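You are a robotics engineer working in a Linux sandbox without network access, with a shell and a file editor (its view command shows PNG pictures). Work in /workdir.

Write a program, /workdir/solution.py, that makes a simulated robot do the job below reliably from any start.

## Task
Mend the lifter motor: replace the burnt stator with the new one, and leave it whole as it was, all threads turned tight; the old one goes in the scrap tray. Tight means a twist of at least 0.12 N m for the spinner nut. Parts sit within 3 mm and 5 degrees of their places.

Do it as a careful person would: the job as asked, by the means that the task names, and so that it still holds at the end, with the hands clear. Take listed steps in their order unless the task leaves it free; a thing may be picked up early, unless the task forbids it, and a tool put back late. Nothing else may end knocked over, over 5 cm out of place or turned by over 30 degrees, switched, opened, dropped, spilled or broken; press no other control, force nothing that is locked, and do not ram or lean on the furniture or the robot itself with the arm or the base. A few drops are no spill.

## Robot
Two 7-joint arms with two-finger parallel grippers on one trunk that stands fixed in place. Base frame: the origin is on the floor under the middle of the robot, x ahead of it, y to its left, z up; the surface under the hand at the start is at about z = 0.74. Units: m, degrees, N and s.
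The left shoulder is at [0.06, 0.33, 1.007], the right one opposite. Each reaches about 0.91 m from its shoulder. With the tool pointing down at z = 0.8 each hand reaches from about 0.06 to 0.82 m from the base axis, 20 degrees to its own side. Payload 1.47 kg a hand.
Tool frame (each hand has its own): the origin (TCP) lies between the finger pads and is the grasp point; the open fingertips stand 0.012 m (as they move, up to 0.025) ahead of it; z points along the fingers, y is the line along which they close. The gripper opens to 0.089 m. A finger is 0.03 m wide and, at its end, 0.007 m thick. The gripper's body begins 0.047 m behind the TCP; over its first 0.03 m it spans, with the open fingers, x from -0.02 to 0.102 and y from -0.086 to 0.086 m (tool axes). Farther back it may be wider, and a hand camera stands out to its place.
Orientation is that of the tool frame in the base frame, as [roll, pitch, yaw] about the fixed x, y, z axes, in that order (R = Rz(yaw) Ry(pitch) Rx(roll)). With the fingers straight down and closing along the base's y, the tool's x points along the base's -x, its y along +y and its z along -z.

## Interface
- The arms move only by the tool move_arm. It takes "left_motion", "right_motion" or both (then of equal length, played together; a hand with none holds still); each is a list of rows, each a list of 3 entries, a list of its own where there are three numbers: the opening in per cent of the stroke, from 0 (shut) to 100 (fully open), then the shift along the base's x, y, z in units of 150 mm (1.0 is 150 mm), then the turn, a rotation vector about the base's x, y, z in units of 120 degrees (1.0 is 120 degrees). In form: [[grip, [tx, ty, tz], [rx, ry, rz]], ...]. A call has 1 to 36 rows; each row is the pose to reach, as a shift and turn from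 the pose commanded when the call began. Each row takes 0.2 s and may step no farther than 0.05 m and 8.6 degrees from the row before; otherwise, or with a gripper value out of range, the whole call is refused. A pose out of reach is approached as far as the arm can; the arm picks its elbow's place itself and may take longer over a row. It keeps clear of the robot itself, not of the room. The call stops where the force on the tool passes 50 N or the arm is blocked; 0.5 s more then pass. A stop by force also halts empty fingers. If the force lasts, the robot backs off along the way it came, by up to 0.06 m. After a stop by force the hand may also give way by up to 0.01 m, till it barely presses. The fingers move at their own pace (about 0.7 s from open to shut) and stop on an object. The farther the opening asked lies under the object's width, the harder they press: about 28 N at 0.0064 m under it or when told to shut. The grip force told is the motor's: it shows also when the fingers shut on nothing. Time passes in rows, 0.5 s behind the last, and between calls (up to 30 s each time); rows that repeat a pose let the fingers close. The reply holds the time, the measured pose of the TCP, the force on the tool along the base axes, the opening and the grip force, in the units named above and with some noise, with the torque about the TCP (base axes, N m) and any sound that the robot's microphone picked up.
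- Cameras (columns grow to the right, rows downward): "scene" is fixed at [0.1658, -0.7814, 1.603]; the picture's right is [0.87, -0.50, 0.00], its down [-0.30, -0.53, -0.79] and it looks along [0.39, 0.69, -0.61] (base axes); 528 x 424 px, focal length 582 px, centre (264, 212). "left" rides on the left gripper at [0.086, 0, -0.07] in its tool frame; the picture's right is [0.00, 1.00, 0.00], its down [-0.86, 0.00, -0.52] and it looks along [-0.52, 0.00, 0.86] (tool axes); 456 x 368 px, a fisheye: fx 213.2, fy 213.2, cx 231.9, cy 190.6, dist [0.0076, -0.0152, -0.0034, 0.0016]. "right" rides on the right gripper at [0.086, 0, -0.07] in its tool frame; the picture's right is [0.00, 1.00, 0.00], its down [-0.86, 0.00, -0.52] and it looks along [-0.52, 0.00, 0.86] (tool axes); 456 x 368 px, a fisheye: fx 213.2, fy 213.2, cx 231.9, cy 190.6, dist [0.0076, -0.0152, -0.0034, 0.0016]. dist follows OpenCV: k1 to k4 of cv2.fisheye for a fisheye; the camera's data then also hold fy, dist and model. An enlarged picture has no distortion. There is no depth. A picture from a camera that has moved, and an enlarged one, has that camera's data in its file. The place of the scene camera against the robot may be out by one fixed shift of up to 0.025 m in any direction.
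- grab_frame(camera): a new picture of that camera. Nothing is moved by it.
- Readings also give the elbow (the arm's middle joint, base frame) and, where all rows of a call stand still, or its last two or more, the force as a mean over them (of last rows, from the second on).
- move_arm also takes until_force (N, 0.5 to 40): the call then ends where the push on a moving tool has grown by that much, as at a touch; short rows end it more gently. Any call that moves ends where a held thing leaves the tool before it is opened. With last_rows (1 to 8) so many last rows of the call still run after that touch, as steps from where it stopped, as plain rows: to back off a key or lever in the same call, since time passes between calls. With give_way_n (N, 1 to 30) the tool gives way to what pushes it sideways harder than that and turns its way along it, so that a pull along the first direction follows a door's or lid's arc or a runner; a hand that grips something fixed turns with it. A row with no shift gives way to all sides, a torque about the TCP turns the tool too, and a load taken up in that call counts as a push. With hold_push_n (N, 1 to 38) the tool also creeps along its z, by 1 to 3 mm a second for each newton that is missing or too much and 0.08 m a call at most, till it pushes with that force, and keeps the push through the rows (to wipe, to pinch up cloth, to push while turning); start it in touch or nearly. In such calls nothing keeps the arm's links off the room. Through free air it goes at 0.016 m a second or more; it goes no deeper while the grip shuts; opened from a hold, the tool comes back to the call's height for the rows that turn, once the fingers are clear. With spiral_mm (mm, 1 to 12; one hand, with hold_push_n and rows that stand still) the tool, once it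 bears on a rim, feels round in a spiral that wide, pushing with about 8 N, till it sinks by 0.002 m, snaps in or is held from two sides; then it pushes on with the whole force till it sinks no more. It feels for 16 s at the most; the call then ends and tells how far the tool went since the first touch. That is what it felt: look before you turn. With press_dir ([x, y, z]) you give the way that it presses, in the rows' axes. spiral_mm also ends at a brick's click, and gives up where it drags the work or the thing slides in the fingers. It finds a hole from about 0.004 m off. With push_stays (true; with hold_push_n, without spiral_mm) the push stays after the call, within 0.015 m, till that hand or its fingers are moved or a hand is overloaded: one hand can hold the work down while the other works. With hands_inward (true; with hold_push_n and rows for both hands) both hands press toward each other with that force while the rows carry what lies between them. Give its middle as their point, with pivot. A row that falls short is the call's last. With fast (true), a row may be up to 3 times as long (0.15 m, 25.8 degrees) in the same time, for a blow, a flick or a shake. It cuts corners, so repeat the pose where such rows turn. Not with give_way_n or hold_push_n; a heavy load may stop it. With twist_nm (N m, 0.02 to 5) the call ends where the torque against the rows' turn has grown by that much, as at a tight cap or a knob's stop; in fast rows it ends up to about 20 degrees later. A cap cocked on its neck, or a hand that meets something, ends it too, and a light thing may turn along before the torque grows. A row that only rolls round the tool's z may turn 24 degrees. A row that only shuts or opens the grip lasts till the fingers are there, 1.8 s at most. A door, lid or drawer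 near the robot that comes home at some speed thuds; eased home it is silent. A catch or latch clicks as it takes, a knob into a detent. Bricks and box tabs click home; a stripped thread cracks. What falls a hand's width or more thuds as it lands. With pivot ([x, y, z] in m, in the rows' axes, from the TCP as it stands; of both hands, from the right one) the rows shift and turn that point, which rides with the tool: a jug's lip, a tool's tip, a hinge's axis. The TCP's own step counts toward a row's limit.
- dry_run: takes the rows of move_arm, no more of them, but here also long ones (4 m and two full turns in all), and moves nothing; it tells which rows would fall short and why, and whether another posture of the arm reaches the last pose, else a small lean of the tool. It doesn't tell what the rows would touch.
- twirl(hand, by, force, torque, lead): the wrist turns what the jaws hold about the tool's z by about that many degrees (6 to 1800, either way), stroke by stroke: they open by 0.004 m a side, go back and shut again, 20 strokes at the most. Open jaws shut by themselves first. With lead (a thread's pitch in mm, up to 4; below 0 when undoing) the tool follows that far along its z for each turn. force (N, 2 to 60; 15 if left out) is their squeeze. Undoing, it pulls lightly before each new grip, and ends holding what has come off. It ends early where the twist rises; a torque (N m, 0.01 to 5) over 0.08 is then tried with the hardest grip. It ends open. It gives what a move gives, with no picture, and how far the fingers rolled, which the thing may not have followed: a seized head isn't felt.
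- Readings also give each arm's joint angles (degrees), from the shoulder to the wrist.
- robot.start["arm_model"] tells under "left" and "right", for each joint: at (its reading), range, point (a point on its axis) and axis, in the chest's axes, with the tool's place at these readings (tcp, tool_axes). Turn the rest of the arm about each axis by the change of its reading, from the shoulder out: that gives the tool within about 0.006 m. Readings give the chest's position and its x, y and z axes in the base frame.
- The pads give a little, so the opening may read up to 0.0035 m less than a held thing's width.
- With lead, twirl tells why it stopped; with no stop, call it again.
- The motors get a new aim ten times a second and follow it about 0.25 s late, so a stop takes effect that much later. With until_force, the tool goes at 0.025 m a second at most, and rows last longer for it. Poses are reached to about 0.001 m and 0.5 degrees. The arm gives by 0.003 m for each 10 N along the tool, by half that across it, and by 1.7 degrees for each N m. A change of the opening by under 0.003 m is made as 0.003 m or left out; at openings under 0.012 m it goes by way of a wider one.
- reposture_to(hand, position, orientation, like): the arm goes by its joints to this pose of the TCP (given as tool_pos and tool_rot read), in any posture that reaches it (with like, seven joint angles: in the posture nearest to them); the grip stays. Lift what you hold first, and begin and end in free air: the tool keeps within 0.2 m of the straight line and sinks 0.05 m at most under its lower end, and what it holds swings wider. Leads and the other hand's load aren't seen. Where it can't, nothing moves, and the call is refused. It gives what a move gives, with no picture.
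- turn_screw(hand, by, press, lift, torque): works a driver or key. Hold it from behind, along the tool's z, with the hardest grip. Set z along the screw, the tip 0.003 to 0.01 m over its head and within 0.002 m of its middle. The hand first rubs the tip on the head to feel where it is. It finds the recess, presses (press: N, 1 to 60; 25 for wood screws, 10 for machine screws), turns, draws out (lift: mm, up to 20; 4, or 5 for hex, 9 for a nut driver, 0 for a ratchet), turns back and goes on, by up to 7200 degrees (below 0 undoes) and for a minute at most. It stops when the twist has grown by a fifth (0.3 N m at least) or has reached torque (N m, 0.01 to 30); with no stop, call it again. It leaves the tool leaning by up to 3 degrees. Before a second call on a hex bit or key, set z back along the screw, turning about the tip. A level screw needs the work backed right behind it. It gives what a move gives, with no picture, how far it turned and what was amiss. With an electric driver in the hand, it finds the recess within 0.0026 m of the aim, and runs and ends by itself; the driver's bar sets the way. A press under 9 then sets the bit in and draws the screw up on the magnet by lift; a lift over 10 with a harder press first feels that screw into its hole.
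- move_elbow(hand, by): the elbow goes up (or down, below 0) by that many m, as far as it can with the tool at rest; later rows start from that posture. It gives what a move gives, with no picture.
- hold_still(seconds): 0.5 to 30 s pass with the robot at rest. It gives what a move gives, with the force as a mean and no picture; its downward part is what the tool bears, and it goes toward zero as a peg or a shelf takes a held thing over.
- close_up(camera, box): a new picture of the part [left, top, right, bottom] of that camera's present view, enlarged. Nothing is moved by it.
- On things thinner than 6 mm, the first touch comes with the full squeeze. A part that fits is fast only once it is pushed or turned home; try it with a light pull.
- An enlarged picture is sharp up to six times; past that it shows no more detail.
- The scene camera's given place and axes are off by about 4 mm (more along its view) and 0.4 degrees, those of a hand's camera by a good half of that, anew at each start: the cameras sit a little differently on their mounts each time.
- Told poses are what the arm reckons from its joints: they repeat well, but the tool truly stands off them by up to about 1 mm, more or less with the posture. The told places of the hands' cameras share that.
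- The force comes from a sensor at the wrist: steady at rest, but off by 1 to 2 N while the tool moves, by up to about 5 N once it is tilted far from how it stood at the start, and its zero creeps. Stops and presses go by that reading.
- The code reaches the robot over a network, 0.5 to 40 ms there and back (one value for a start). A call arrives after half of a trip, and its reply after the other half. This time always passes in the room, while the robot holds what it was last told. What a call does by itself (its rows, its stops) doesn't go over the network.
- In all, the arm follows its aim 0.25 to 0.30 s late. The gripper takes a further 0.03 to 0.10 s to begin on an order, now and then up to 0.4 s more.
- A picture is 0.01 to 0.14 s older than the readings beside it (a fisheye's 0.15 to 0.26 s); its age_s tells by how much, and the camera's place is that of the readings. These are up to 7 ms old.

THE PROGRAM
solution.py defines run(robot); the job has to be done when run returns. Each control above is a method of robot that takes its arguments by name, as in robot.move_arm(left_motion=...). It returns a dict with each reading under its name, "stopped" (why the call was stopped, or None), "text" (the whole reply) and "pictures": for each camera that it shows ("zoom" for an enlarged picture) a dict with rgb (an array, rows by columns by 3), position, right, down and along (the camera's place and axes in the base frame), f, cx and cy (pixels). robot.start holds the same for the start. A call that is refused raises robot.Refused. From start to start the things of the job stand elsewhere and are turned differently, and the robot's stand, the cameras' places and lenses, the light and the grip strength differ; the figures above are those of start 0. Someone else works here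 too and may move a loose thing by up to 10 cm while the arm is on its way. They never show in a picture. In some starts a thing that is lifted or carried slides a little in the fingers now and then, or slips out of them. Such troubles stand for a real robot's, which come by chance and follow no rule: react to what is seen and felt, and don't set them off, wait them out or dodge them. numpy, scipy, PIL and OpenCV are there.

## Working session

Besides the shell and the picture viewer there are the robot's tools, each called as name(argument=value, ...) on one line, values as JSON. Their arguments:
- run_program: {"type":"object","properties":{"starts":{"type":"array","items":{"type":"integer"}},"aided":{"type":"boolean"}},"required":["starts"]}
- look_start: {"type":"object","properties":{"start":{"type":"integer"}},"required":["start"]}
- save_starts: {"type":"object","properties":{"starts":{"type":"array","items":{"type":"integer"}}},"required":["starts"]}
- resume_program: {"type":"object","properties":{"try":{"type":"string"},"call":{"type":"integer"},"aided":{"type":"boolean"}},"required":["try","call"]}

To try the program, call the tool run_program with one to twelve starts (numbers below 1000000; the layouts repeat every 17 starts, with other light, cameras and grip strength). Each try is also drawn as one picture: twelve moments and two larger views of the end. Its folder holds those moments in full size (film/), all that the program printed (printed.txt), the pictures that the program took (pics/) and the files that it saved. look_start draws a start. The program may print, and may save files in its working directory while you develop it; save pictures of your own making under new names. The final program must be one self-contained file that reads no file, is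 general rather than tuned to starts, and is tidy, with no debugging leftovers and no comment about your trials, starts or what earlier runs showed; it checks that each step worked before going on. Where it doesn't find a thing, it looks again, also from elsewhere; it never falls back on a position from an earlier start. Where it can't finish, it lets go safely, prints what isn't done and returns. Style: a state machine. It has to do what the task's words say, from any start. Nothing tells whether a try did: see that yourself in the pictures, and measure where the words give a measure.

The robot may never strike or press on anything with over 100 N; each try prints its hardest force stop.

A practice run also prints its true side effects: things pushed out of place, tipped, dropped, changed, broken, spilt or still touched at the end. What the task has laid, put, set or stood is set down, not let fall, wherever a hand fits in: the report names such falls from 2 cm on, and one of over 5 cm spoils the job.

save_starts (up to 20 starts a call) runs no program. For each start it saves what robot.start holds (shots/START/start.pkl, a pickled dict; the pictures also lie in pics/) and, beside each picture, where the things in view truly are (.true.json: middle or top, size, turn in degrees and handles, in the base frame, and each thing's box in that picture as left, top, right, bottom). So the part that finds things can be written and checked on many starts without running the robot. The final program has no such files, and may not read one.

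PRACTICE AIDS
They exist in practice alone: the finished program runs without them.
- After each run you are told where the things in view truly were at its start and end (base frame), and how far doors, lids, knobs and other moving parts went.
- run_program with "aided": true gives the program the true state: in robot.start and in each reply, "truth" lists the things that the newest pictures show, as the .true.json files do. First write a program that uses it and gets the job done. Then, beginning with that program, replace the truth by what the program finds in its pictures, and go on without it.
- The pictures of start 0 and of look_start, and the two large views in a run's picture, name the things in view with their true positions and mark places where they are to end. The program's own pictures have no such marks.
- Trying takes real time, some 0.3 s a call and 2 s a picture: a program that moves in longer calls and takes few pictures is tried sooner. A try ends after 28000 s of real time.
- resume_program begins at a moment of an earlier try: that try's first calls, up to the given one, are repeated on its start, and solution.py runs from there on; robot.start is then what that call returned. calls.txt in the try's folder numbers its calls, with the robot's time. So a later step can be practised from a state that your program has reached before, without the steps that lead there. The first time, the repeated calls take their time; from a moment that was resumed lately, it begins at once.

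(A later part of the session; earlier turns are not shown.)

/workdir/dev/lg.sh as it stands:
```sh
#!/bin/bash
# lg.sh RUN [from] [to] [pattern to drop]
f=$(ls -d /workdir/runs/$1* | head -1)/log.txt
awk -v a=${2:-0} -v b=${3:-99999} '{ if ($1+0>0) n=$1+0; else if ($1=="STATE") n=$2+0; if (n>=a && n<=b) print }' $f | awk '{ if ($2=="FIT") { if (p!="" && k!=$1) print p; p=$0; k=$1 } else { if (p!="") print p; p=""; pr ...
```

run_program(starts=[4,9,12,14], aided=true)

```text
start 4: the program ran to its end; ended at 1583 s after 717 calls; force stops 1, the hardest at 50 N; side effects: none; picture: runs/087_start4/film.png
truly, at the start (base frame, m): new stator middle [0.72, -0.189, 0.756], turned 40.0 degrees; lifter propeller middle [0.64, 0.03, 0.808], turned -90.0 degrees; propeller washer middle [0.64, 0.03, 0.816], turned -90.0 degrees; motor bell middle [0.64, 0.03, 0.804], turned -90.0 degrees; spinner nut middle [0.64, 0.03, 0.832], turned -90.0 degrees; scrap tray top [0.735, -0.081, 0.758], turned -5.0 degrees; motor boom middle [0.64, 0.096, 0.774], turned -90.0 degrees; motor repair board middle [0.64, 0.03, 0.755], turned -90.0 degrees
truly, at the end (base frame, m): new stator middle [0.64, 0.03, 0.785], turned 151.0 degrees; lifter propeller middle [0.641, 0.03, 0.808], turned -89.0 degrees; propeller washer middle [0.64, 0.03, 0.816], turned 108.0 degrees; motor bell middle [0.64, 0.03, 0.804], turned 90.0 degrees; spinner nut middle [0.64, 0.03, 0.832], turned -28.0 degrees; burnt stator middle [0.736, -0.079, 0.765], turned -95.0 degrees; scrap tray top [0.735, -0.081, 0.758], turned -5.0 degrees; orange crew t-shirt middle [0.399, -0.55, 0.77], its own corners (two of the hem, then the upper outer ends) [[0.321, -0.529, 0.742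], [0.387, -0.579, 0.745], [0.386, -0.636, 0.741], [0.343, -0.461, 0.741]], the middle of its top edge [0.497, -0.575, 0.749], 18% lying open; motor boom middle [0.64, 0.095, 0.774], turned -90.0 degrees; video plug middle [0.453, 0.658, 0.746], turned 90.0 degrees; motor repair board middle [0.641, 0.03, 0.755], turned -90.0 degrees; scrap tray middle [0.735, -0.081, 0.766], turned -5.0 degrees
Setback while trying to stand the burnt stator up: the burnt stator is no longer where it was.
Setback while trying to stand the propeller up: the propeller is no longer where it was.
Setback while trying to fit the washer: the washer is no longer where it was.
The motor is mended, and the burnt stator lies in the scrap tray.

start 9: the program ran to its end; ended at 1489 s after 739 calls; force stops 0; side effects: none; picture: runs/087_start9/film.png
truly, at the start (base frame, m): new stator middle [0.689, -0.152, 0.747], turned 95.0 degrees; lifter propeller middle [0.64, 0.08, 0.808], turned -90.0 degrees; propeller washer middle [0.64, 0.08, 0.816], turned -90.0 degrees; motor bell middle [0.64, 0.08, 0.804], turned -90.0 degrees; spinner nut middle [0.64, 0.08, 0.832], turned -90.0 degrees; scrap tray top [0.728, 0.124, 0.758], turned 179.0 degrees; motor boom middle [0.64, 0.146, 0.774], turned -90.0 degrees; motor repair board middle [0.64, 0.08, 0.755], turned -90.0 degrees; scrap tray middle [0.728, 0.124, 0.766], turned 179.0 degrees; orange crew t-shirt middle [0.399, -0.5, 0.77], its own corners (two of the hem, then the upper outer ends) [[0.321, -0.479, 0.742], [0.387, -0.529, 0.745], [0.386, -0.586, 0.741], [0.343, -0.411, 0.741]], the middle of its top edge [0.497, -0.525, 0.749], 18% lying open
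truly, at the end (base frame, m): new stator middle [0.641, 0.08, 0.785], turned 30.0 degrees; lifter propeller middle [0.644, 0.079, 0.827], turned -92.0 degrees; propeller washer middle [0.561, 0.2, 0.757], turned -76.0 degrees; motor bell middle [0.641, 0.08, 0.804], turned 150.0 degrees; spinner nut middle [0.561, 0.01, 0.766], turned -101.0 degrees; burnt stator middle [0.729, 0.123, 0.765], turned 164.0 degrees; scrap tray top [0.728, 0.124, 0.758], turned 179.0 degrees; orange crew t-shirt middle [0.399, -0.5, 0.77], its own corners (two of the hem, then the upper outer ends) [[0.321, -0.479, 0.742], [0.387, -0.529, 0.745], [0.386, -0.586, 0.741], [0.343, -0.411, 0.741]], the middle of its top edge [0.497, -0.525, 0.749], 18% lying open; motor boom middle [0.641, 0.145, 0.774], turned -90.0 degrees; motor repair board middle [0.64, 0.08, 0.755], turned -90.0 degrees; scrap tray middle [0.728, 0.124, 0.766], turned 179.0 degrees; video plug middle [0.453, 0.708, 0.746], turned 90.0 degrees
Setback while trying to lay the burnt stator in the scrap tray: the burnt stator lies otherwise than it seemed.
Setback while trying to fit the new stator: the right arm stopped in row 5 (right hand): the held thing left the tool; the command
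Setback while trying to stand the bell up: the left arm fell short of its goal.
Setback while trying to fit the bell: the bell lies otherwise than it seemed.
Setback while trying to move the propeller to a free place: the propeller is no longer where it was.
Setback while trying to move the propeller to a free place: the propeller is no longer where it was.
Setback while trying to move the propeller to a free place: the propeller is no longer where it was.
Setback while trying to move the propeller to a free place: the propeller is no longer where it was.
Not done: could not push the propeller into the open, nor do what follows.

start 12: the program ran to its end; ended at 1863 s after 839 calls; force stops 0; side effects: none; picture: runs/087_start12/film.png
truly, at the start (base frame, m): new stator middle [0.737, 0.085, 0.761], turned 35.0 degrees; lifter propeller middle [0.64, 0.13, 0.808], turned -90.0 degrees; propeller washer middle [0.64, 0.13, 0.816], turned -90.0 degrees; motor bell middle [0.64, 0.13, 0.804], turned -90.0 degrees; spinner nut middle [0.64, 0.13, 0.832], turned -90.0 degrees; scrap tray top [0.644, -0.098, 0.754], turned -176.0 degrees; scrap tray middle [0.644, -0.1, 0.761], turned -176.0 degrees; motor repair board middle [0.64, 0.13, 0.755], turned -90.0 degrees
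truly, at the end (base frame, m): new stator middle [0.641, 0.13, 0.785], turned -164.0 degrees; lifter propeller middle [0.691, 0.18, 0.759], turned -89.0 degrees; propeller washer middle [0.571, 0.01, 0.757], turned -96.0 degrees; motor bell middle [0.635, 0.028, 0.768], turned 63.0 degrees; spinner nut middle [0.571, 0.07, 0.766], turned 27.0 degrees; burnt stator middle [0.644, -0.103, 0.759], turned 147.0 degrees; scrap tray top [0.644, -0.1, 0.753], turned -178.0 degrees; orange crew t-shirt middle [0.398, -0.45, 0.77], its own corners (two of the hem, then the upper outer ends) [[0.321, -0.429, 0.742], [0.387, -0.479, 0.745], [0.386, -0.536, 0.741], [0.343, -0.361, 0.741]], the middle of its top edge [0.497, -0.475, 0.749], 18% lying open; motor boom middle [0.641, 0.196, 0.774], turned -90.0 degrees; motor repair board middle [0.64, 0.13, 0.755], turned -90.0 degrees; scrap tray middle [0.644, -0.102, 0.761], turned -178.0 degrees
Setback while trying to lay the burnt stator in the scrap tray: the right arm stopped in row 7 (right hand): the held thing left t
Setback while trying to lay the burnt stator in the scrap tray: the burnt stator slipped out of the fingers.
Not done: could not stand the bell up, nor do what follows.

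start 14: the program ran to its end; ended at 1576 s after 717 calls; force stops 0; side effects: none; picture: runs/087_start14/film.png
truly, at the start (base frame, m): new stator middle [0.777, 0.205, 0.761], turned -26.0 degrees; lifter propeller middle [0.69, 0.18, 0.808], turned -90.0 degrees; propeller washer middle [0.69, 0.18, 0.816], turned -90.0 degrees; motor bell middle [0.69, 0.18, 0.804], turned -90.0 degrees; spinner nut middle [0.69, 0.18, 0.832], turned -90.0 degrees; scrap tray top [0.703, 0.013, 0.758], turned 84.0 degrees; motor boom middle [0.69, 0.246, 0.774], turned -90.0 degrees; motor repair board middle [0.69, 0.18, 0.755], turned -90.0 degrees; scrap tray middle [0.703, 0.013, 0.766], turned 84.0 degrees
truly, at the end (base frame, m): new stator middle [0.69, 0.18, 0.785], turned -38.0 degrees; lifter propeller middle [0.691, 0.18, 0.808], turned -90.0 degrees; propeller washer middle [0.691, 0.18, 0.816], turned -82.0 degrees; motor bell middle [0.69, 0.18, 0.804], turned 30.0 degrees; spinner nut middle [0.69, 0.18, 0.832], turned -94.0 degrees; burnt stator middle [0.705, 0.013, 0.765], turned -81.0 degrees; scrap tray top [0.703, 0.013, 0.758], turned 84.0 degrees; orange crew t-shirt middle [0.448, -0.4, 0.77], its own corners (two of the hem, then the upper outer ends) [[0.371, -0.379, 0.742], [0.437, -0.429, 0.745], [0.436, -0.486, 0.741], [0.393, -0.311, 0.741]], the middle of its top edge [0.547, -0.425, 0.749], 18% lying open; motor boom middle [0.69, 0.246, 0.774], turned -90.0 degrees; motor repair board middle [0.69, 0.18, 0.755], turned -90.0 degrees
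The motor is mended, and the burnt stator lies in the scrap tray.
```

```bash
cd /workdir && grep -nE "STATE|SPOIL|PRINT|FOUND|RIGHTING" runs/087_start9/log.txt | cut -c1-200 | tail -32; echo; grep -nE "STATE|SPOIL|PRINT|FOUND|RIGHTING" runs/087_start12/log.txt | cut -c1-200 | tail -48
```

```text
567:SPOIL propeller off 2.4 lies at [ 2.  0. 19.] tilt 47
568:PRINT Setback while trying to fit the propeller: spoiled.
605:  FOUND propeller [0.6406 0.0784 0.8226] tilt 45 0.13/0.13/0.36/0.90* was None err [-2.7  2.8 -0.9] tt 47
609:STATE 453 MOVE propeller t 966.0
614:PRINT Setback while trying to move the propeller to a free place: the propeller is no longer where it was.
646:  FOUND propeller [0.6407 0.0784 0.8234] tilt 45 0.11/0.11/0.33/0.94* was None err [ 0.3 -1.1 -0.1] tt 47
650:STATE 473 SHOVE propeller t 994.5
693:  FOUND propeller [0.6407 0.0784 0.8234] tilt 45 0.12/0.12/0.33/0.93* was None err [ 0.3 -1.1 -0.1] tt 47
697:STATE 498 SHOVE propeller t 1043.1
740:  FOUND propeller [0.6408 0.0784 0.8232] tilt 45 0.13/0.13/0.33/0.89* was None err [ 0.4 -1.1 -0.3] tt 47
744:STATE 523 SHOVE propeller t 1092.5
786:  FOUND propeller [0.6411 0.0785 0.8233] tilt 45 0.12/0.12/0.36/0.94* was None err [ 0.6 -1.  -0.1] tt 47
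790:STATE 548 SHOVE propeller t 1141.9
829:  FOUND propeller [0.6409 0.0786 0.8231] tilt 45 0.12/0.12/0.34/0.94* was None err [ 0.4 -0.9 -0.3] tt 47
833:STATE 573 SHOVE propeller t 1191.6
874:  FOUND propeller [0.6411 0.0784 0.8236] tilt 45 0.13/0.13/0.30/0.92* was None err [ 0.6 -1.1  0.1] tt 47
878:STATE 597 SHOVE propeller t 1241.2
921:  FOUND propeller [0.6409 0.0783 0.8227] tilt 45 0.12/0.12/0.32/0.91* was None err [-2.5  2.8 -0.8] tt 47
925:STATE 624 MOVE propeller t 1291.2
930:PRINT Setback while trying to move the propeller to a free place: the propeller is no longer where it was.
961:  FOUND propeller [0.641  0.0793 0.8224] tilt 45 0.13/0.13/0.36/0.94* was None err [-2.3  3.7 -1.1] tt 47
965:STATE 646 MOVE propeller t 1319.5
970:PRINT Setback while trying to move the propeller to a free place: the propeller is no longer where it was.
1004:  FOUND propeller [0.6407 0.0784 0.8233] tilt 45 0.12/0.12/0.36/0.94* was None err [ 0.2 -1.1 -0.2] tt 47
1008:STATE 666 SHOVE propeller t 1350.2
1048:  FOUND propeller [0.6408 0.0792 0.8228] tilt 45 0.12/0.12/0.33/0.94* was None err [ 0.3 -0.3 -0.6] tt 47
1052:STATE 691 SHOVE propeller t 1401.2
1090:  FOUND propeller [0.641  0.079  0.8224] tilt 45 0.13/0.13/0.33/0.94* was None err [-2.3  3.4 -1.1] tt 47
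1094:STATE 718 MOVE propeller t 1452.2
1099:PRINT Setback while trying to move the propeller to a free place: the propeller is no longer where it was.
1132:  FOUND propeller [0.6408 0.079  0.8227] tilt 45 0.13/0.13/0.37/0.94* was None err [ 0.3 -0.5 -0.8] tt 47
1138:PRINT Not done: could not push the propeller into the open, nor do what follows.

524:STATE 411 SHOVE bell t 980.9
582:  FOUND bell [0.5927 0.2332 0.7806] tilt 122 0.18*/0.18*/0.19/0.26 was None err [1.8 0.8 0.4] tt 123
583:  RIGHTING bell None
584:  RIGHTING bell None
585:STATE 459 SHOVE bell t 1077.0
645:  FOUND bell [0.5902 0.2337 0.7806] tilt 122 0.18/0.18/0.18/0.27* was None err [2.1 0.4 0.4] tt 123
646:  RIGHTING bell None
647:  RIGHTING bell None
648:STATE 509 SHOVE bell t 1178.1
718:  FOUND bell [0.59   0.2344 0.7806] tilt 122 0.19/0.19/0.17/0.28* was None err [1.8 1.1 0.4] tt 123
719:  RIGHTING bell None
720:  RIGHTING bell None
721:STATE 563 SHOVE bell t 1288.6
788:  FOUND bell [0.5896 0.2341 0.7806] tilt 122 0.20*/0.20*/0.20/0.26 was None err [1.4 0.7 0.4] tt 123
789:  RIGHTING bell None
790:  RIGHTING bell None
791:STATE 615 SHOVE bell t 1396.5
862:  FOUND bell [0.5892 0.2348 0.7806] tilt 122 0.17/0.17/0.18/0.28* was None err [2.1 0.5 0.4] tt 123
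863:  RIGHTING bell None
864:  RIGHTING bell None
865:STATE 667 SHOVE bell t 1508.3
919:  FOUND bell [0.5887 0.2347 0.7806] tilt 122 0.19*/0.19*/0.18/0.27 was None err [1.6 0.4 0.4] tt 123
920:  RIGHTING bell (1059, 'left', 'head', -35, 'lean', 0, 'to tilt', 132)
921:STATE 713 RIGHT bell t 1606.1
922:  RIGHTING bell (1059, 'left', 'head', -35, 'lean', 0, 'to tilt', 132)
938:  RIGHTING bell (1000, 'left', 'head', -20, 'lean', 0, 'to tilt', 132)
939:STATE 726 RIGHT bell t 1636.8
940:  RIGHTING bell (1000, 'left', 'head', -20, 'lean', 0, 'to tilt', 132)
959:  RIGHTING bell (1000, 'left', 'head', -20, 'lean', 0, 'to tilt', 132)
960:STATE 742 RIGHT bell t 1669.1
961:  RIGHTING bell (1000, 'left', 'head', -20, 'lean', 0, 'to tilt', 132)
981:  RIGHTING bell (1000, 'left', 'head', -19, 'lean', 0, 'to tilt', 132)
982:STATE 758 RIGHT bell t 1700.7
983:  RIGHTING bell (1000, 'left', 'head', -19, 'lean', 0, 'to tilt', 132)
1003:  RIGHTING bell (1000, 'left', 'head', -19, 'lean', 0, 'to tilt', 132)
1004:STATE 774 RIGHT bell t 1732.4
1005:  RIGHTING bell (1000, 'left', 'head', -19, 'lean', 0, 'to tilt', 132)
1024:  RIGHTING bell (1000, 'left', 'head', -19, 'lean', 0, 'to tilt', 132)
1025:STATE 790 RIGHT bell t 1763.8
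1026:  RIGHTING bell (1000, 'left', 'head', -19, 'lean', 0, 'to tilt', 132)
1044:  RIGHTING bell (1000, 'left', 'head', -34, 'lean', 0, 'to tilt', 132)
1045:STATE 806 RIGHT bell t 1795.9
1046:  RIGHTING bell (1000, 'left', 'head', -34, 'lean', 0, 'to tilt', 132)
1067:  RIGHTING bell (1000, 'left', 'head', -33, 'lean', 0, 'to tilt', 132)
1068:STATE 822 RIGHT bell t 1827.7
1069:  RIGHTING bell (1000, 'left', 'head', -33, 'lean', 0, 'to tilt', 132)
1087:  RIGHTING bell (1000, 'left', 'head', -33, 'lean', 0, 'to tilt', 132)
1089:PRINT Not done: could not stand the bell up, nor do what follows.
```

```bash
cd /workdir && sed -n 140,365p sol/e_bench.py
```

```text
        blocks = self.boom() + [block(self.motor, (x, y, -0.008), radius=0.007) for x, y in STUDS]
        for part in self.mounted + list(self.loose):
            if part is not but:
                blocks += shape(part, self.pose(part))
        return blocks

    def lookalikes(self, part):
        """Blocks for the things that have a part's colour."""
        if part is WASHER and TRAY in self.loose:
            return shape(TRAY, self.loose[TRAY])
        return self.boom() if part is BURNT else []

    def in_view(self, part, eye):
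        """Whether nothing stands between an eye and a loose part."""
        ray = np.linspace(self.loose[part].raised(part.height).pos, eye, 30)
        return clearance(ray, self.things(but=part)) > part.width / 2

    def surroundings(self):
        """Blocks for the table, the board and the leaflet that leans behind it."""
        board, give = self.board(), 0.003
        leaflet = board @ Pose((BOARD_HALF[0], 0, -BOARD_THICKNESS), turn(-63.4 * Y))
        return [block(board, (0, 0, -BOARD_THICKNESS - give), 2.0, 2.0),
                block(board, (0, 0, -give), *BOARD_HALF), Block(leaflet, 1.0, 0.3, 0.0)]

    def top(self):
        """The height of the motor as it is now built."""
        return max([self.motor.pos[2] + POST_TOP]
                   + [self.seat(part).pos[2] + part.height for part in self.mounted])

    def above(self, pose):
        """A tool pose, raised to where the fingers and their load pass over everything."""
        level = max(obstacle.top.pos[2] for obstacle in self.things()) + 0.043
        return pose + max(level - pose.pos[2], 0.0) * UP

    def cost(self, arm, tool, skin, blocks):
        """How awkward a tool pose is; infinite if it is out of reach or without room."""
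        slack = min(arm.slack(tool), arm.slack(self.above(tool)))
        roll, lean = abs(arm.roll(tool)), angle_between(tool.axis, -UP)
        if slack < 0.008 or roll > 125 or lean > 66:
            return np.inf
        room = clearance(tool(skin), blocks)
        if room < 0.003:
            return np.inf
        return (0.05 * roll + 0.3 * lean + 100 * abs(tool.rot[2, 1])
                + 300 * max(0.035 - slack, 0.0) + 3000 * max(0.015 - room, 0.0))

    def room(self, part, tool):
        """The clearance of a hand that is open for a part."""
        blocks = self.things(but=part) + self.surroundings()
        return clearance(tool(hand_skin(part.width + FINGER_PLAY)), blocks)

    def aversion(self, part, headings):
        """The cost of coming at a part from a side where that has failed."""
        return 40 * np.sum(np.abs(wrap(np.subtract.outer(headings, self.missed[part]))) < 50, axis=-1)

    def plan(self, part, arms, styles, target=None, period=15):
        """The best way to grip a part, and to bring it to target but for turns by period."""
        skin = hand_skin(part.width + FINGER_PLAY)
        blocks = self.things(but=part) + self.surroundings()
        headings = HEADINGS[::12] if part is PROPELLER else HEADINGS
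        turns = wrap(headings - headings[:, None])
        best = Plan(np.inf, None, None)
        for style, arm in itertools.product(styles, arms):
            unease = 2000 * abs(style.offset + style.station) + 120 * style.rise
            if unease > best.cost:
                continue
            grips = [grip_on(part, heading, style) for heading in headings]
            first, last = (np.array([self.cost(arm, pose @ grip, skin, blocks) for grip in grips])
                           for pose in (self.pose(part), target or self.pose(part)))
            first += unease + self.aversion(part, self.pose(part).yaw + headings)
            costs = np.add.outer(first, last) + 0.02 * np.abs(turns) + np.where(turns % period, np.inf, 0)
            way = np.unravel_index(np.argmin(costs), costs.shape)
            if costs[way] < best.cost:
                best = Plan(costs[way], arm, grips[way[0]], turns[way])
        return best if best.arm else None

    def righting(self, part, arms):
        """The best way to grip a fallen part: to stand it up, else on its side, else elsewhere."""
        pose, skin = self.loose[part], hand_skin(part.width + FINGER_PLAY)
        blocks = self.things(but=part) + self.surroundings()
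        headings = [way for way in azimuth(pose.axis) + HEADINGS if abs(toward(way + 90) @ pose.axis) < 0.1]
        turns = []
        for heading, first, last in itertools.product(headings, LEANS, LEANS):
            held = tool_rot(heading, first).T @ pose.rot
            stance = part.stance(tool_rot(heading, last) @ held)
            ranks = (stance.tilt < part.sway, abs(stance.tilt - part.rests[-1]) < 11, first == last)
            if any(ranks):
                unrest = 1000 * ranks.index(True) or 2 * stance.tilt
                turns.append((unrest + self.aversion(part, heading), held, (first, last), stance))
        best = Plan(np.inf, None, None)
        for unrest, held, leans, stance in sorted(turns, key=lambda option: option[0]):
            for offset in OFFSETS if unrest < best.cost else []:
                grip, cover = clasp(part, held, leans, offset)
                for arm in arms if cover > 0.5 else []:
                    cost = unrest + 50 * (1 - cover) + 500 * abs(offset)
                    cost += self.cost(arm, pose @ grip, skin, blocks)
                    best = min(best, Plan(cost, arm, grip, 0.0, stance), key=lambda plan: plan.cost)
        return best if best.arm else None

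    def by_a_blade(self, arms):
        """The best way to grip the propeller by a blade, and to lay it down so that it falls top up.

        The blade's twist rolls it flat between the pads, and always the same way round. That puts
        the hub on edge; the hand is to roll it back from there, or onward if it lay on its top.
        """
        pose, bench = self.loose[PROPELLER], self.without(PROPELLER)
        flat = bench.loose[PROPELLER] = face_up(pose)
        plan = bench.plan(PROPELLER, arms, BY_A_BLADE)
        if plan:
            sense = np.copysign(1.0, plan.grip.pos[0] * pose.axis[2])
            middle = Pose((0, sense * TIPPING_WAY, 0.0115), turn(sense * 15 * X) @ flat.rot.T @ pose.rot)
            return plan._replace(grip=pose.inverse() @ flat @ plan.grip,
                                 stance=middle.raised(-PROPELLER.waist), thin=True)

    def pick_up(self, part, arms):
        """The best way to grip a loose part as it lies."""
        fallen = self.loose[part].tilt > FALLEN
        if part is PROPELLER:
            return not fallen and self.plan(part, arms, ANY_STYLE) or self.by_a_blade(arms)
        return self.righting(part, arms) if fallen else self.plan(part, arms, ANY_STYLE)

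    def without(self, part):
        bench = copy(self)
        bench.forget(part)
        return bench

    def blocker(self, part, arms):
        """A neighbour that can be taken away, and then leaves room to grip a part."""
        near = (other for other, pose in self.loose.items()
                if other not in (part, TRAY) and norm(pose.pos - self.loose[part].pos) < other.length / 2 + 0.07)
        return next((other for other in near
                     if self.without(other).pick_up(part, arms) and self.pick_up(other, arms)), None)

    def under_blades(self, part, arms):
        """Whether a loose part can be gripped only while the propeller is off the motor."""
        if part not in self.loose or norm(self.loose[part].pos - self.motor.pos) > 0.2:
            return False
        off, on = self.without(PROPELLER), self.without(PROPELLER)
        on.mounted.append(PROPELLER)
        return not on.pick_up(part, arms) and bool(off.pick_up(part, arms))

    def way_out(self, part, arms):
        """The stroke of the shut fingers that best brings a part into the open: arm, start, shift."""
        skin, blocks = hand_skin(0.0), self.things(but=part) + self.surroundings()
        strokes = (self.blade_strokes if part is PROPELLER else self.round_strokes)(part, blocks)
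        best, least = None, np.inf
        for merit, tips, heading, shift in sorted(strokes, key=lambda stroke: -stroke[0]):
            for arm, lean in itertools.product(arms, (0, 25)) if -merit < least else []:
                lowest = tips + FINGER_HALF_WIDTH * np.sin(np.radians(lean)) * UP
                start = Pose(lowest, tool_rot(heading, lean)).raised(-fingertip(0.0))
                costs = (self.cost(arm, start + share * shift, skin, blocks) - merit for share in (0, 1, 0.3, 0.7))
                costs = list(itertools.takewhile(least.__gt__, costs))
                if len(costs) == 4:
                    best, least = (arm, start, shift), float(max(costs))
        return best

    def skimming(self, point, shift):
        """A point, put at the height where the fingertips pass just over the floor."""
        return np.append(point[:2], max(self.floor(point, -0.02), self.floor(point + shift, -0.02)) + 0.0045)

    def blade_strokes(self, propeller, blocks):
        """Pushes on a blade that swing the hub round: merit, fingertips, heading and shift of each."""
        body = np.array(list(itertools.product(np.linspace(-0.06, 0.1, 17), (-0.01, 0.01), [0.005])))
        for end, side, stroke in itertools.product((0, 180), (-1, 1), (0.035, 0.05, 0.07)):
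            blade = face_up(self.loose[propeller]) @ Pose((0, 0, 0), turn(end * UP))
            swung = blade @ Pose(-0.09 * X, turn(side * np.degrees(stroke / 0.18) * UP)) @ Pose(0.09 * X)
            room = max(self.room(propeller, swung @ grip_on(propeller, way)) for way in (0, 180))
            merit = 6000 * min(room, 0.015) + 3000 * min(clearance(swung(body), blocks), 0.0) - 200 * stroke
            shift = side * stroke * blade.rot[:, 1]
            for station, way in itertools.product((0.06, 0.075, 0.09), (0, 180)):
                yield merit, self.skimming(blade((station, -side * 0.022, 0)), shift), blade.yaw + way, shift

    def round_strokes(self, part, blocks):
        """Pushes on a round part, and strokes over its top that roll it if it has fallen."""
        pose = self.loose[part]
        body = pose(np.concatenate(rings(*part.profile))[::10])
        middle, top = body.mean(axis=0), body[body[:, 2] > body[:, 2].max() - MM].mean(axis=0)
        for way in azimuth(pose.axis) + HEADINGS:
            ahead = toward(way)
            rooms = [clearance(body + length * ahead, blocks) for length in (0.008, 0.016, 0.025)]
            if min(rooms) < -MM or self.floor(middle + 0.035 * ahead) != self.floor(middle):
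                continue
            merit, back = 6000 * min(rooms[-1], 0.025), np.min((body - middle) @ ahead)
            for swing, aside in itertools.product((0, 90, 180, 270), (0, -1, 1)):
                lead, flank = (0.012, 0.015) if swing % 180 else (0.019, 0.0075)
                off_centre = aside * flank * toward(way + 90)
                tips = self.skimming(middle + (back - lead) * ahead + off_centre, 0.03 * ahead)
                for rise in np.arange(0.0, top[2] - tips[2] - 0.005, 0.009):
                    yield merit - 1000 * rise - 20 * abs(aside), tips + rise * UP, way + swing, 0.03 * ahead
                if FALLEN < pose.tilt < INVERTED and abs(ahead @ pose.axis) < 0.01:
                    tips = top + (0.008 - lead) * ahead + 0.6 * off_centre
                    yield merit - 20 - 20 * abs(aside), tips, way + swing, 2.4 * lead * ahead

    def spots(self, part, fitter):
        """Free places for a part on the board, the best first; fitter is to reach them easily."""
        blocks = self.things(but=part) + (shape(PROPELLER, self.seat(PROPELLER)) if part in (WASHER, NUT) else [])
        grid = np.array(list(itertools.product(np.arange(-0.12, 0.121, 0.01),
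                                               np.arange(-0.2, 0.201, 0.01), [BOARD_TOP])))
        strain = np.maximum(norm((self.motor(grid) - fitter.shoulder)[:, :2]) - 0.68, 0.0)
        reach = np.linspace(-0.5, 0.5, 13) * (part.length - part.width)
        ranked = []
        for yaw in (0.0, 90.0) if part is PROPELLER else (0.0,):
            points = grid[:, None] + reach[:, None] * toward(yaw)
            room = np.min([gaps(self.motor(points), obstacle)[0] for obstacle in blocks]
                          + [np.min(BOARD_HALF - np.abs(points[..., :2]), axis=-1) + 0.01], axis=0)
            room -= part.width / 2
            ease = np.minimum([room[:, 6], room.min(axis=1)], 0.032).mean(axis=0)
            merit = ease - 0.04 * norm(grid[:, :2]) - strain
            ranked += [(merit[k], self.motor @ Pose(grid[k], turn(yaw * UP)))
                       for k in np.flatnonzero(room.min(axis=1) > 0.006)]
        return [spot for _, spot in sorted(ranked, key=lambda pair: -pair[0])]

    def best_turn(self, hold, spot):
        """The cost and pose of the easiest way to lay a held part on a spot."""
        arm, part, in_hand, stance, _ = hold
        skin = hand_skin(part.width + FINGER_PLAY)
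        blocks = self.things(but=part) + self.surroundings()
        options = []
        for heading in HEADINGS[::12] if part is PROPELLER else HEADINGS:
            pose = spot @ Pose((0, 0, 0), turn(heading * UP)) @ stance
            tool = pose @ in_hand.inverse()
            swing = abs(arm.roll(tool) - arm.roll(arm.aim))
            if FALLEN < stance.tilt < INVERTED:  # it is best taken again with its top away from the arm
                swing = 5 * abs(wrap(azimuth(pose.axis) - arm.outward(pose.pos)))
            options.append((self.cost(arm, tool, skin, blocks) + 0.06 * swing, pose))
        return min(options, key=lambda option: option[0])
```

```bash
cd /workdir && cat dev/off.py; sed -n 1,223p sol/d_arm.py
```

```text
import glob,pickle,json,cv2,numpy as np
exec(''.join(open(f).read() for f in sorted(glob.glob('/workdir/sol/?_*.py'))))
np.set_printoptions(precision=4,suppress=True,linewidth=200)
def load(run):
    """fits of a run dir, each with its view"""
    d=run if '/' in run else glob.glob('/workdir/runs/%s*'%run)[0]
    snap,fits=pickle.load(open(d+'/dbg.pkl','rb'))
    if fits and 'pic' not in fits[0]:
        calls=[int(l.split()[0]) for l in open(d+'/calls.txt') if 'close_up' in l]
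        pics=dict(zip(calls,sorted(glob.glob(d+'/pics/*zoom.png'))))
    for f in fits:
        if 'pic' in f: p=dict(f['pic']); p['rgb']=cv2.imdecode(p['rgb'],1)
        else:
            p=json.load(open(pics[f['n']][:-3]+'json')); p['rgb']=cv2.imread(pics[f['n']])[:,:,::-1]
        f['view']=View(p,f['eye'],Pose(*f['tool'])); f['P']=Pose(*f['pose']); f['run']=d.split('/')[-1]
    return fits
def draw(view,outline,pose,txt=''):
    im=np.clip(view.rgb[:,:,::-1],0,255).astype(np.uint8).copy()
    for u,w in view.project(outline.trace(pose,view)[0]):
        if abs(u)<2000 and abs(w)<2000: cv2.circle(im,(int(round(u)),int(round(w))),1,(0,255,0),-1)
    cv2.putText(im,txt,(3,18),0,0.6,(0,255,255),2); return im
import sys; sys.path.insert(0,'/workdir/dev'); from mont import mont
def pic(run,n):
    d=glob.glob('/workdir/runs/%s'%run)[0]
    calls=[int(l.split()[0]) for l in open(d+'/calls.txt') if 'close_up' in l]
    f=dict(zip(calls,sorted(glob.glob(d+'/pics/*zoom.png'))))[min(c for c in calls if c>=n)]
    p=json.load(open(f[:-3]+'json')); p['rgb']=cv2.imread(f)[:,:,::-1]
    return View(p,np.array(p['position']),None)

# ----------------------------------------------------------------------------- the robot

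STROKE = 0.0889
SETTLING_ROWS = 3
FINGER_HALF_WIDTH = 0.015


def fingertip(gap):
    """How far the fingertips stand ahead of the TCP; they swing on 55 mm links."""
    return np.sqrt(0.055 ** 2 - (gap / 2 - 0.009) ** 2) - 0.030


def hand_skin(gap):
    """Points on the fingers, knuckles, body and camera of a gripper, in the tool's frame."""
    tip, inner = fingertip(gap), gap / 2
    boxes = [((-0.015, inner, tip - 0.02), (0.015, inner + 0.0075, tip), 0.006),
             ((-0.015, inner, -0.035), (0.015, inner + 0.015, tip - 0.02), 0.01),
             ((-0.02, 0, -0.077), (0.02, 0.05 + 0.4 * gap, -0.035), 0.014),
             ((-0.072, 0, -0.15), (0.04, 0.06, -0.095), 0.02),
             ((0.02, 0, -0.12), (0.11, 0.022, -0.047), 0.02)]
    half = np.array([point for low, high, pitch in boxes for point in itertools.product(
        *(np.linspace(a, b, int(np.ceil((b - a) / pitch)) + 1) for a, b in zip(low, high)))])
    return np.concatenate([half, half * [1, -1, 1]])


def tool_rot(heading, lean=0.0):
    """Fingers down and the camera's side toward heading; lean tips the fingers that way."""
    return turn(heading * UP) @ turn(-lean * Y) @ np.diag([1.0, -1.0, -1.0])


def heading_of(rot):
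    return azimuth(rot[:, 1]) + 90.0


class Rig:
    """The robot's controls, and its latest readings."""

    def __init__(self, robot):
        self.robot = robot
        self.readings = robot.start
        self.heard = ""

    def call(self, control, **arguments):
        try:
            reply = getattr(self.robot, control)(**arguments)
        except self.robot.Refused as refusal:
            raise Trouble(f"{control} was refused: {refusal}") from refusal
        self.heard += str(reply.get("heard", ""))
        if "left_tool_pos" in reply:
            self.readings = reply
        return reply


class Arm:
    """One arm with its gripper and its camera."""

    def __init__(self, rig, side):
        self.rig, self.side = rig, side
        start = rig.robot.start
        chest = Pose(start["chest position"], np.array(start["chest axes"]).T)
        model = start["arm_model"][side]
        self.shoulder = chest(model["point"][0])
        self.roll_sense = -np.sign(np.dot(model["axis"][6], model["tool_axes"][2]))
        self.home = Pose(self.shoulder * [1, 1.09, 0] + [0.42, 0, 1.0], tool_rot(0, 15))
        self.posture = [*self.read("joint angles")[:6], 0.0]
        self.cramped = False
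        self.aim = self.pose
        self.opening = self.gap
        self.lens = start["pictures"][side]
        lens_axes = np.array([self.lens[name] for name in ("right", "down", "along")]).T
        self.mount = self.pose.inverse() @ Pose(self.lens["position"], lens_axes)
        self.told_mounts = [self.mount.pos]
        self.balance = np.ones(3)

    def read(self, name):
        return self.rig.readings[f"{self.side}_{name}"]

    @property
    def pose(self):
        rot = Rotation.from_euler("xyz", self.read("tool_rot"), degrees=True).as_matrix()
        return Pose(self.read("tool_pos"), rot)

    @property
    def gap(self):
        return self.read("finger_gap")

    @property
    def last_joint(self):
        return self.roll_sense * self.read("joint angles")[6]

    @property
    def load(self):
        """The weight that hangs on the tool."""
        return -self.rig.readings.get(f"{self.side}_mean force", self.read("wrist_force"))[2]

    def holds(self, width):
        return self.opening == 0 and -3.5 * MM < self.gap - width < 2.5 * MM

    def outward(self, point):
        return azimuth(point - self.shoulder)

    def roll(self, pose):
        """Heading from the outward direction, which is about the last joint's angle."""
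        return wrap(heading_of(pose.rot) - self.outward(pose.pos))

    def slack(self, pose):
        """How much farther the arm could stretch at that pose."""
        wrist = pose.raised(-0.247).pos - self.shoulder
        across = norm(np.cross(wrist, pose.axis)) - 0.076
        return 0.649 - np.hypot(wrist @ pose.axis, across)

    def is_at(self, pose, shift, swing):
        reached = self.pose
        return norm(reached.pos - pose.pos) < shift and norm(turn_of(reached.rot @ pose.rot.T)) < swing

    def path(self, goal, step):
        """Poses on the straight way to goal, rolling the way that the last joint allows."""
        start, joint = self.aim, self.last_joint
        first = self.outward(start.pos) + joint + wrap(self.roll(start) - joint)
        swing = self.outward(goal.pos) + self.roll(goal) - first
        if abs(wrap(swing)) < 2.0:
            swing = wrap(swing)
        bend = turn_of(turn(-swing * UP) @ goal.rot @ start.rot.T)
        shift = goal.pos - start.pos
        count = int(np.ceil(max(norm(shift) / step, (abs(swing) + norm(bend)) / 8.0, 1.0)))
        poses = [Pose(start.pos + part * shift, turn(part * swing * UP) @ turn(part * bend) @ start.rot)
                 for part in np.arange(1, count + 1) / count]
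        calls = int(np.ceil(max(count / 32, (abs(swing) + norm(bend)) / 160)))
        return np.array_split(np.array(poses, object), calls)

    def play(self, poses, **options):
        """One call of move_arm; keeps track of the commanded pose, which rows start from."""
        start = self.aim
        rows = [[100.0 * min(self.opening / STROKE, 1.0), ((pose.pos - start.pos) / 0.15).tolist(),
                 (turn_of(pose.rot @ start.rot.T) / 120.0).tolist()] for pose in poses]
        rows += rows[-1:] * SETTLING_ROWS
        reply = self.rig.call("move_arm", **{f"{self.side}_motion": rows}, **options)
        goal = poses[-1]
        if reply["stopped"]:
            way = unit(goal.pos - start.pos)
            goal = goal + ((self.pose.pos - goal.pos) @ way) * way
        if not self.is_at(goal, 2.5 * MM, 1.5):
            self.aim = self.pose
        else:
            self.aim = goal if options else goal + 0.3 * (self.pose.pos - goal.pos)
        self.cramped |= abs(wrap(self.roll(self.aim) - self.last_joint)) > 90  # the wrist has turned over
        return reply

    def move(self, goal, step=0.04):
        """Move through free air."""
        if norm(goal.pos - self.aim.pos) < 0.3 * MM and norm(turn_of(goal.rot @ self.aim.rot.T)) < 0.3:
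            return
        shortfalls = 0
        while shortfalls < 2:
            poses, *later = self.path(goal, step)
            stopped = self.play(poses)["stopped"]
            if stopped:
                raise Trouble(f"the {self.side} arm {stopped}")
            if not self.is_at(poses[-1], 4 * MM, 3.0):
                shortfalls += 1
            elif not later:
                return
        self.cramped = True
        raise Trouble(f"the {self.side} arm fell short of its goal")

    def relax(self):
        """Go home in a posture like the first one, which leaves all joints room."""
        with suppress(Trouble):
            self.move(Pose([*self.aim.pos[:2], self.home.pos[2]], self.aim.rot))
        angles = Rotation.from_matrix(self.home.rot).as_euler("xyz", degrees=True)
        self.rig.call("reposture_to", hand=self.side, position=self.home.pos.tolist(),
                      orientation=angles.tolist(), like=self.posture)
        self.aim, self.cramped = self.pose, False

    def feel(self, goal, force, step=1.5 * MM):
        """Creep to goal; tells what stopped the hand on the way, if anything did."""
        stops = (self.play(poses, until_force=force)["stopped"] for poses in self.path(goal, step))
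        return next(filter(None, stops), None)

    def press(self, force):
        """Push along the fingers for a moment, and ease off again."""
        for push in (force, 1):
            self.play([self.aim] * 5, hold_push_n=push)
            self.aim = self.pose

    def grip(self, opening):
        self.opening = opening
        self.play([self.aim])

    def twirl(self, **arguments):
        reply = self.rig.call("twirl", hand=self.side, **arguments)
        self.aim = self.pose
        self.opening = 0.0 if self.read("grasp_force") > 5 else self.gap
        return reply

    def calibrate(self):
        """Correct the camera's place on the hand by the fingers; tells whether it sees them both."""
        view = self.look(self.pose(fingertip(self.gap) * UP), 0.12)
        outline, spread = finger_outline(self.gap), np.array([3 * MM] * 3 + [0] * 3)
        guesses = [view.tool + shift * MM * unit(view.tool.pos - view.eye) for shift in range(-15, 16, 3)]
        fit = match(outline, view, guesses, 12 * MM, spread, tries=len(guesses))
        if fit.support < 0.7:
            return False
        self.mount += -view.tool.inverse()(fit.pose.pos)
        return True

    def look(self, point, field):
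        """An enlarged picture about a point, showing a square of that width there."""
        ray = (self.pose @ self.mount).inverse()(point)
        off_axis = np.radians(angle_between(ray, UP))
        pixel = [self.lens["cx"], self.lens["cy"]] + self.lens["f"] * off_axis * unit(ray[:2])
        size = np.array(self.lens["rgb"].shape[1::-1])
        half = int(np.clip(self.lens["f"] * np.arctan(field / 2 / norm(ray)), 36, size.min() / 2))
        middle = np.clip(np.round(pixel), half, size - half)
        box = [int(value) for value in np.append(middle - half, middle + half)]
        picture = self.rig.call("close_up", camera=self.side, box=box)["pictures"]["zoom"]
        # The camera's told place is steadier than the tool's, so the tool is placed from it.
        told = self.pose
        self.told_mounts.append(told.inverse()(picture["position"]))
        tool = Pose(picture["position"] - told.rot @ np.mean(self.told_mounts, axis=0), told.rot)
        return View(picture, tool(self.mount.pos), tool, self.balance)
```

```bash
cd /workdir && grep -nE "STATE|SPOIL|PRINT|FOUND|RIGHTING" runs/087_start12/log.txt | cut -c1-200 | head -70 | tail -42; W=220 dev/lg.sh 087_start12 822 839
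```

```text
295:STATE 242 RIGHT new stator t 669.6
296:  RIGHTING new stator (23, 'right', 'head', 60, 'lean', 20, 'to tilt', 1)
323:STATE 264 FIT new stator t 720.9
341:SPOIL new stator off 4.5 lies at [-1. -7. 10.] tilt 47
342:PRINT Setback while trying to fit the new stator: spoiled.
348:  FOUND propeller [0.692  0.181  0.7541] tilt 0 0.86*/0.86* was [-1. -0.  0.] err [1.  1.  0.1] tt 0
367:  FOUND new stator [0.6421 0.13   0.7917] tilt 47 0.37/0.37/0.48/0.90* was None err [1.3 0.9 1.5] tt 47
368:  RIGHTING new stator (27, 'left', 'head', -88, 'lean', -10, 'to tilt', 3)
369:STATE 296 RIGHT new stator t 767.4
370:  RIGHTING new stator (27, 'left', 'head', -88, 'lean', -10, 'to tilt', 3)
395:STATE 315 FIT new stator t 807.6
421:STATE 336 FIT bell t 840.0
441:SPOIL bell off 5.3 lies at [-6. 17.  7.] tilt 39
442:PRINT Setback while trying to fit the bell: spoiled.
501:  FOUND bell [0.6124 0.2456 0.7806] tilt 122 0.20*/0.20*/0.20/0.27 was None err [1.6 0.1 0.4] tt 123
502:  RIGHTING bell None
503:  RIGHTING bell None
504:STATE 397 SHOVE bell t 952.6
521:  FOUND bell [0.5931 0.2332 0.7805] tilt 122 0.82*/0.82*/0.84/0.87 was None err [1.6 0.2 0.3] tt 122
522:  RIGHTING bell None
523:  RIGHTING bell None
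524:STATE 411 SHOVE bell t 980.9
582:  FOUND bell [0.5927 0.2332 0.7806] tilt 122 0.18*/0.18*/0.19/0.26 was None err [1.8 0.8 0.4] tt 123
583:  RIGHTING bell None
584:  RIGHTING bell None
585:STATE 459 SHOVE bell t 1077.0
645:  FOUND bell [0.5902 0.2337 0.7806] tilt 122 0.18/0.18/0.18/0.27* was None err [2.1 0.4 0.4] tt 123
646:  RIGHTING bell None
647:  RIGHTING bell None
648:STATE 509 SHOVE bell t 1178.1
718:  FOUND bell [0.59   0.2344 0.7806] tilt 122 0.19/0.19/0.17/0.28* was None err [1.8 1.1 0.4] tt 123
719:  RIGHTING bell None
720:  RIGHTING bell None
721:STATE 563 SHOVE bell t 1288.6
788:  FOUND bell [0.5896 0.2341 0.7806] tilt 122 0.20*/0.20*/0.20/0.26 was None err [1.4 0.7 0.4] tt 123
789:  RIGHTING bell None
790:  RIGHTING bell None
791:STATE 615 SHOVE bell t 1396.5
862:  FOUND bell [0.5892 0.2348 0.7806] tilt 122 0.17/0.17/0.18/0.28* was None err [2.1 0.5 0.4] tt 123
863:  RIGHTING bell None
864:  RIGHTING bell None
865:STATE 667 SHOVE bell t 1508.3
STATE 822 RIGHT bell t 1827.7
 RIGHTING bell (1000, 'left', 'head', -33, 'lean', 0, 'to tilt', 132)
 824 FIT <genexpr> bell 0.80 [0.6181 0.0408 0.7798] tilt 126.7 yaw -5.4 moved [-5.6 4.4 -6.9] err [-1.8 2.2 -2. ] tt 122 yaw 62.0
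 825 move<reach<take L 4 [0.6244, 0.0371, 0.846] [179.9, 0.0, -33.9] J7 12.4 E1.17 F [-0.17, -0.21, 0.28] g 0.0514 
 826 feel<lower<reach L 9 [0.6241, 0.0364, 0.8221] [179.9, 0.0, -34.4] J7 12.6 E1.17 F [0.06, -0.49, 0.08] g 0.0514 {'uf': 6} 
 827 FIT <genexpr> bell 0.82 [0.6186 0.0408 0.7786] tilt 121.1 yaw 39.0 moved [ 0.1 0.7 -2. ] err [-0.2 1.6 -1.3] tt 122 yaw 62.0
 828 move<reach<take L 4 [0.6254, 0.0368, 0.8213] [179.9, 0.0, -33.9] J7 12.9 E1.16 F [0.27, -0.4, 0.09] g 0.0514 
 829 feel<reach<take L 16 [0.6247, 0.0365, 0.791] [179.9, 0.0, -33.9] J7 13.6 E1.15 F [0.06, -0.07, 0.16] g 0.0514 {'uf': 4} 
 830 grip<grasp<take L 4 [0.6248, 0.0366, 0.791] [179.9, 0.0, -33.9] J7 13.6 E1.15 F [0.12, 0.05, 0.27] g 0.0413 
 831 move<lift<take L 5 [0.6242, 0.0363, 0.8408] [179.9, 0.0, -33.9] J7 12.9 E1.17 F [0.01, -0.45, -0.16] g 0.0413 
 833 feel<lower<set_down L 8 [0.6308, 0.0322, 0.8184] [-179.7, 9.9, -33.4] J7 9.4 E1.12 F [-0.04, -0.47, 0.02] g 0.0413 {'uf': 6} 
 834 feel<set_down<park L 25 [0.631, 0.0318, 0.7956] [-179.7, 9.9, -33.4] J7 9.7 E1.11 F [0.2, 0.2, 0.6] g 0.0413 {'uf': 3} TOUCH19
 835 grip<release<set_down L 4 [0.631, 0.0318, 0.7956] [-179.7, 9.9, -33.4] J7 9.7 E1.11 F [0.17, 0.07, 0.15] g 0.0525 
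 836 move<set_down<park L 5 [0.6307, 0.0321, 0.8445] [-179.7, 10.1, -33.4] J7 8.4 E1.13 F [-0.3, -0.17, 0.24] g 0.0525 
 state 836 REVIEW bell t 1857.1
 RIGHTING bell (1000, 'left', 'head', -33, 'lean', 0, 'to tilt', 132)
PRINT Not done: could not stand the bell up, nor do what follows.
END 839 1863.2
```

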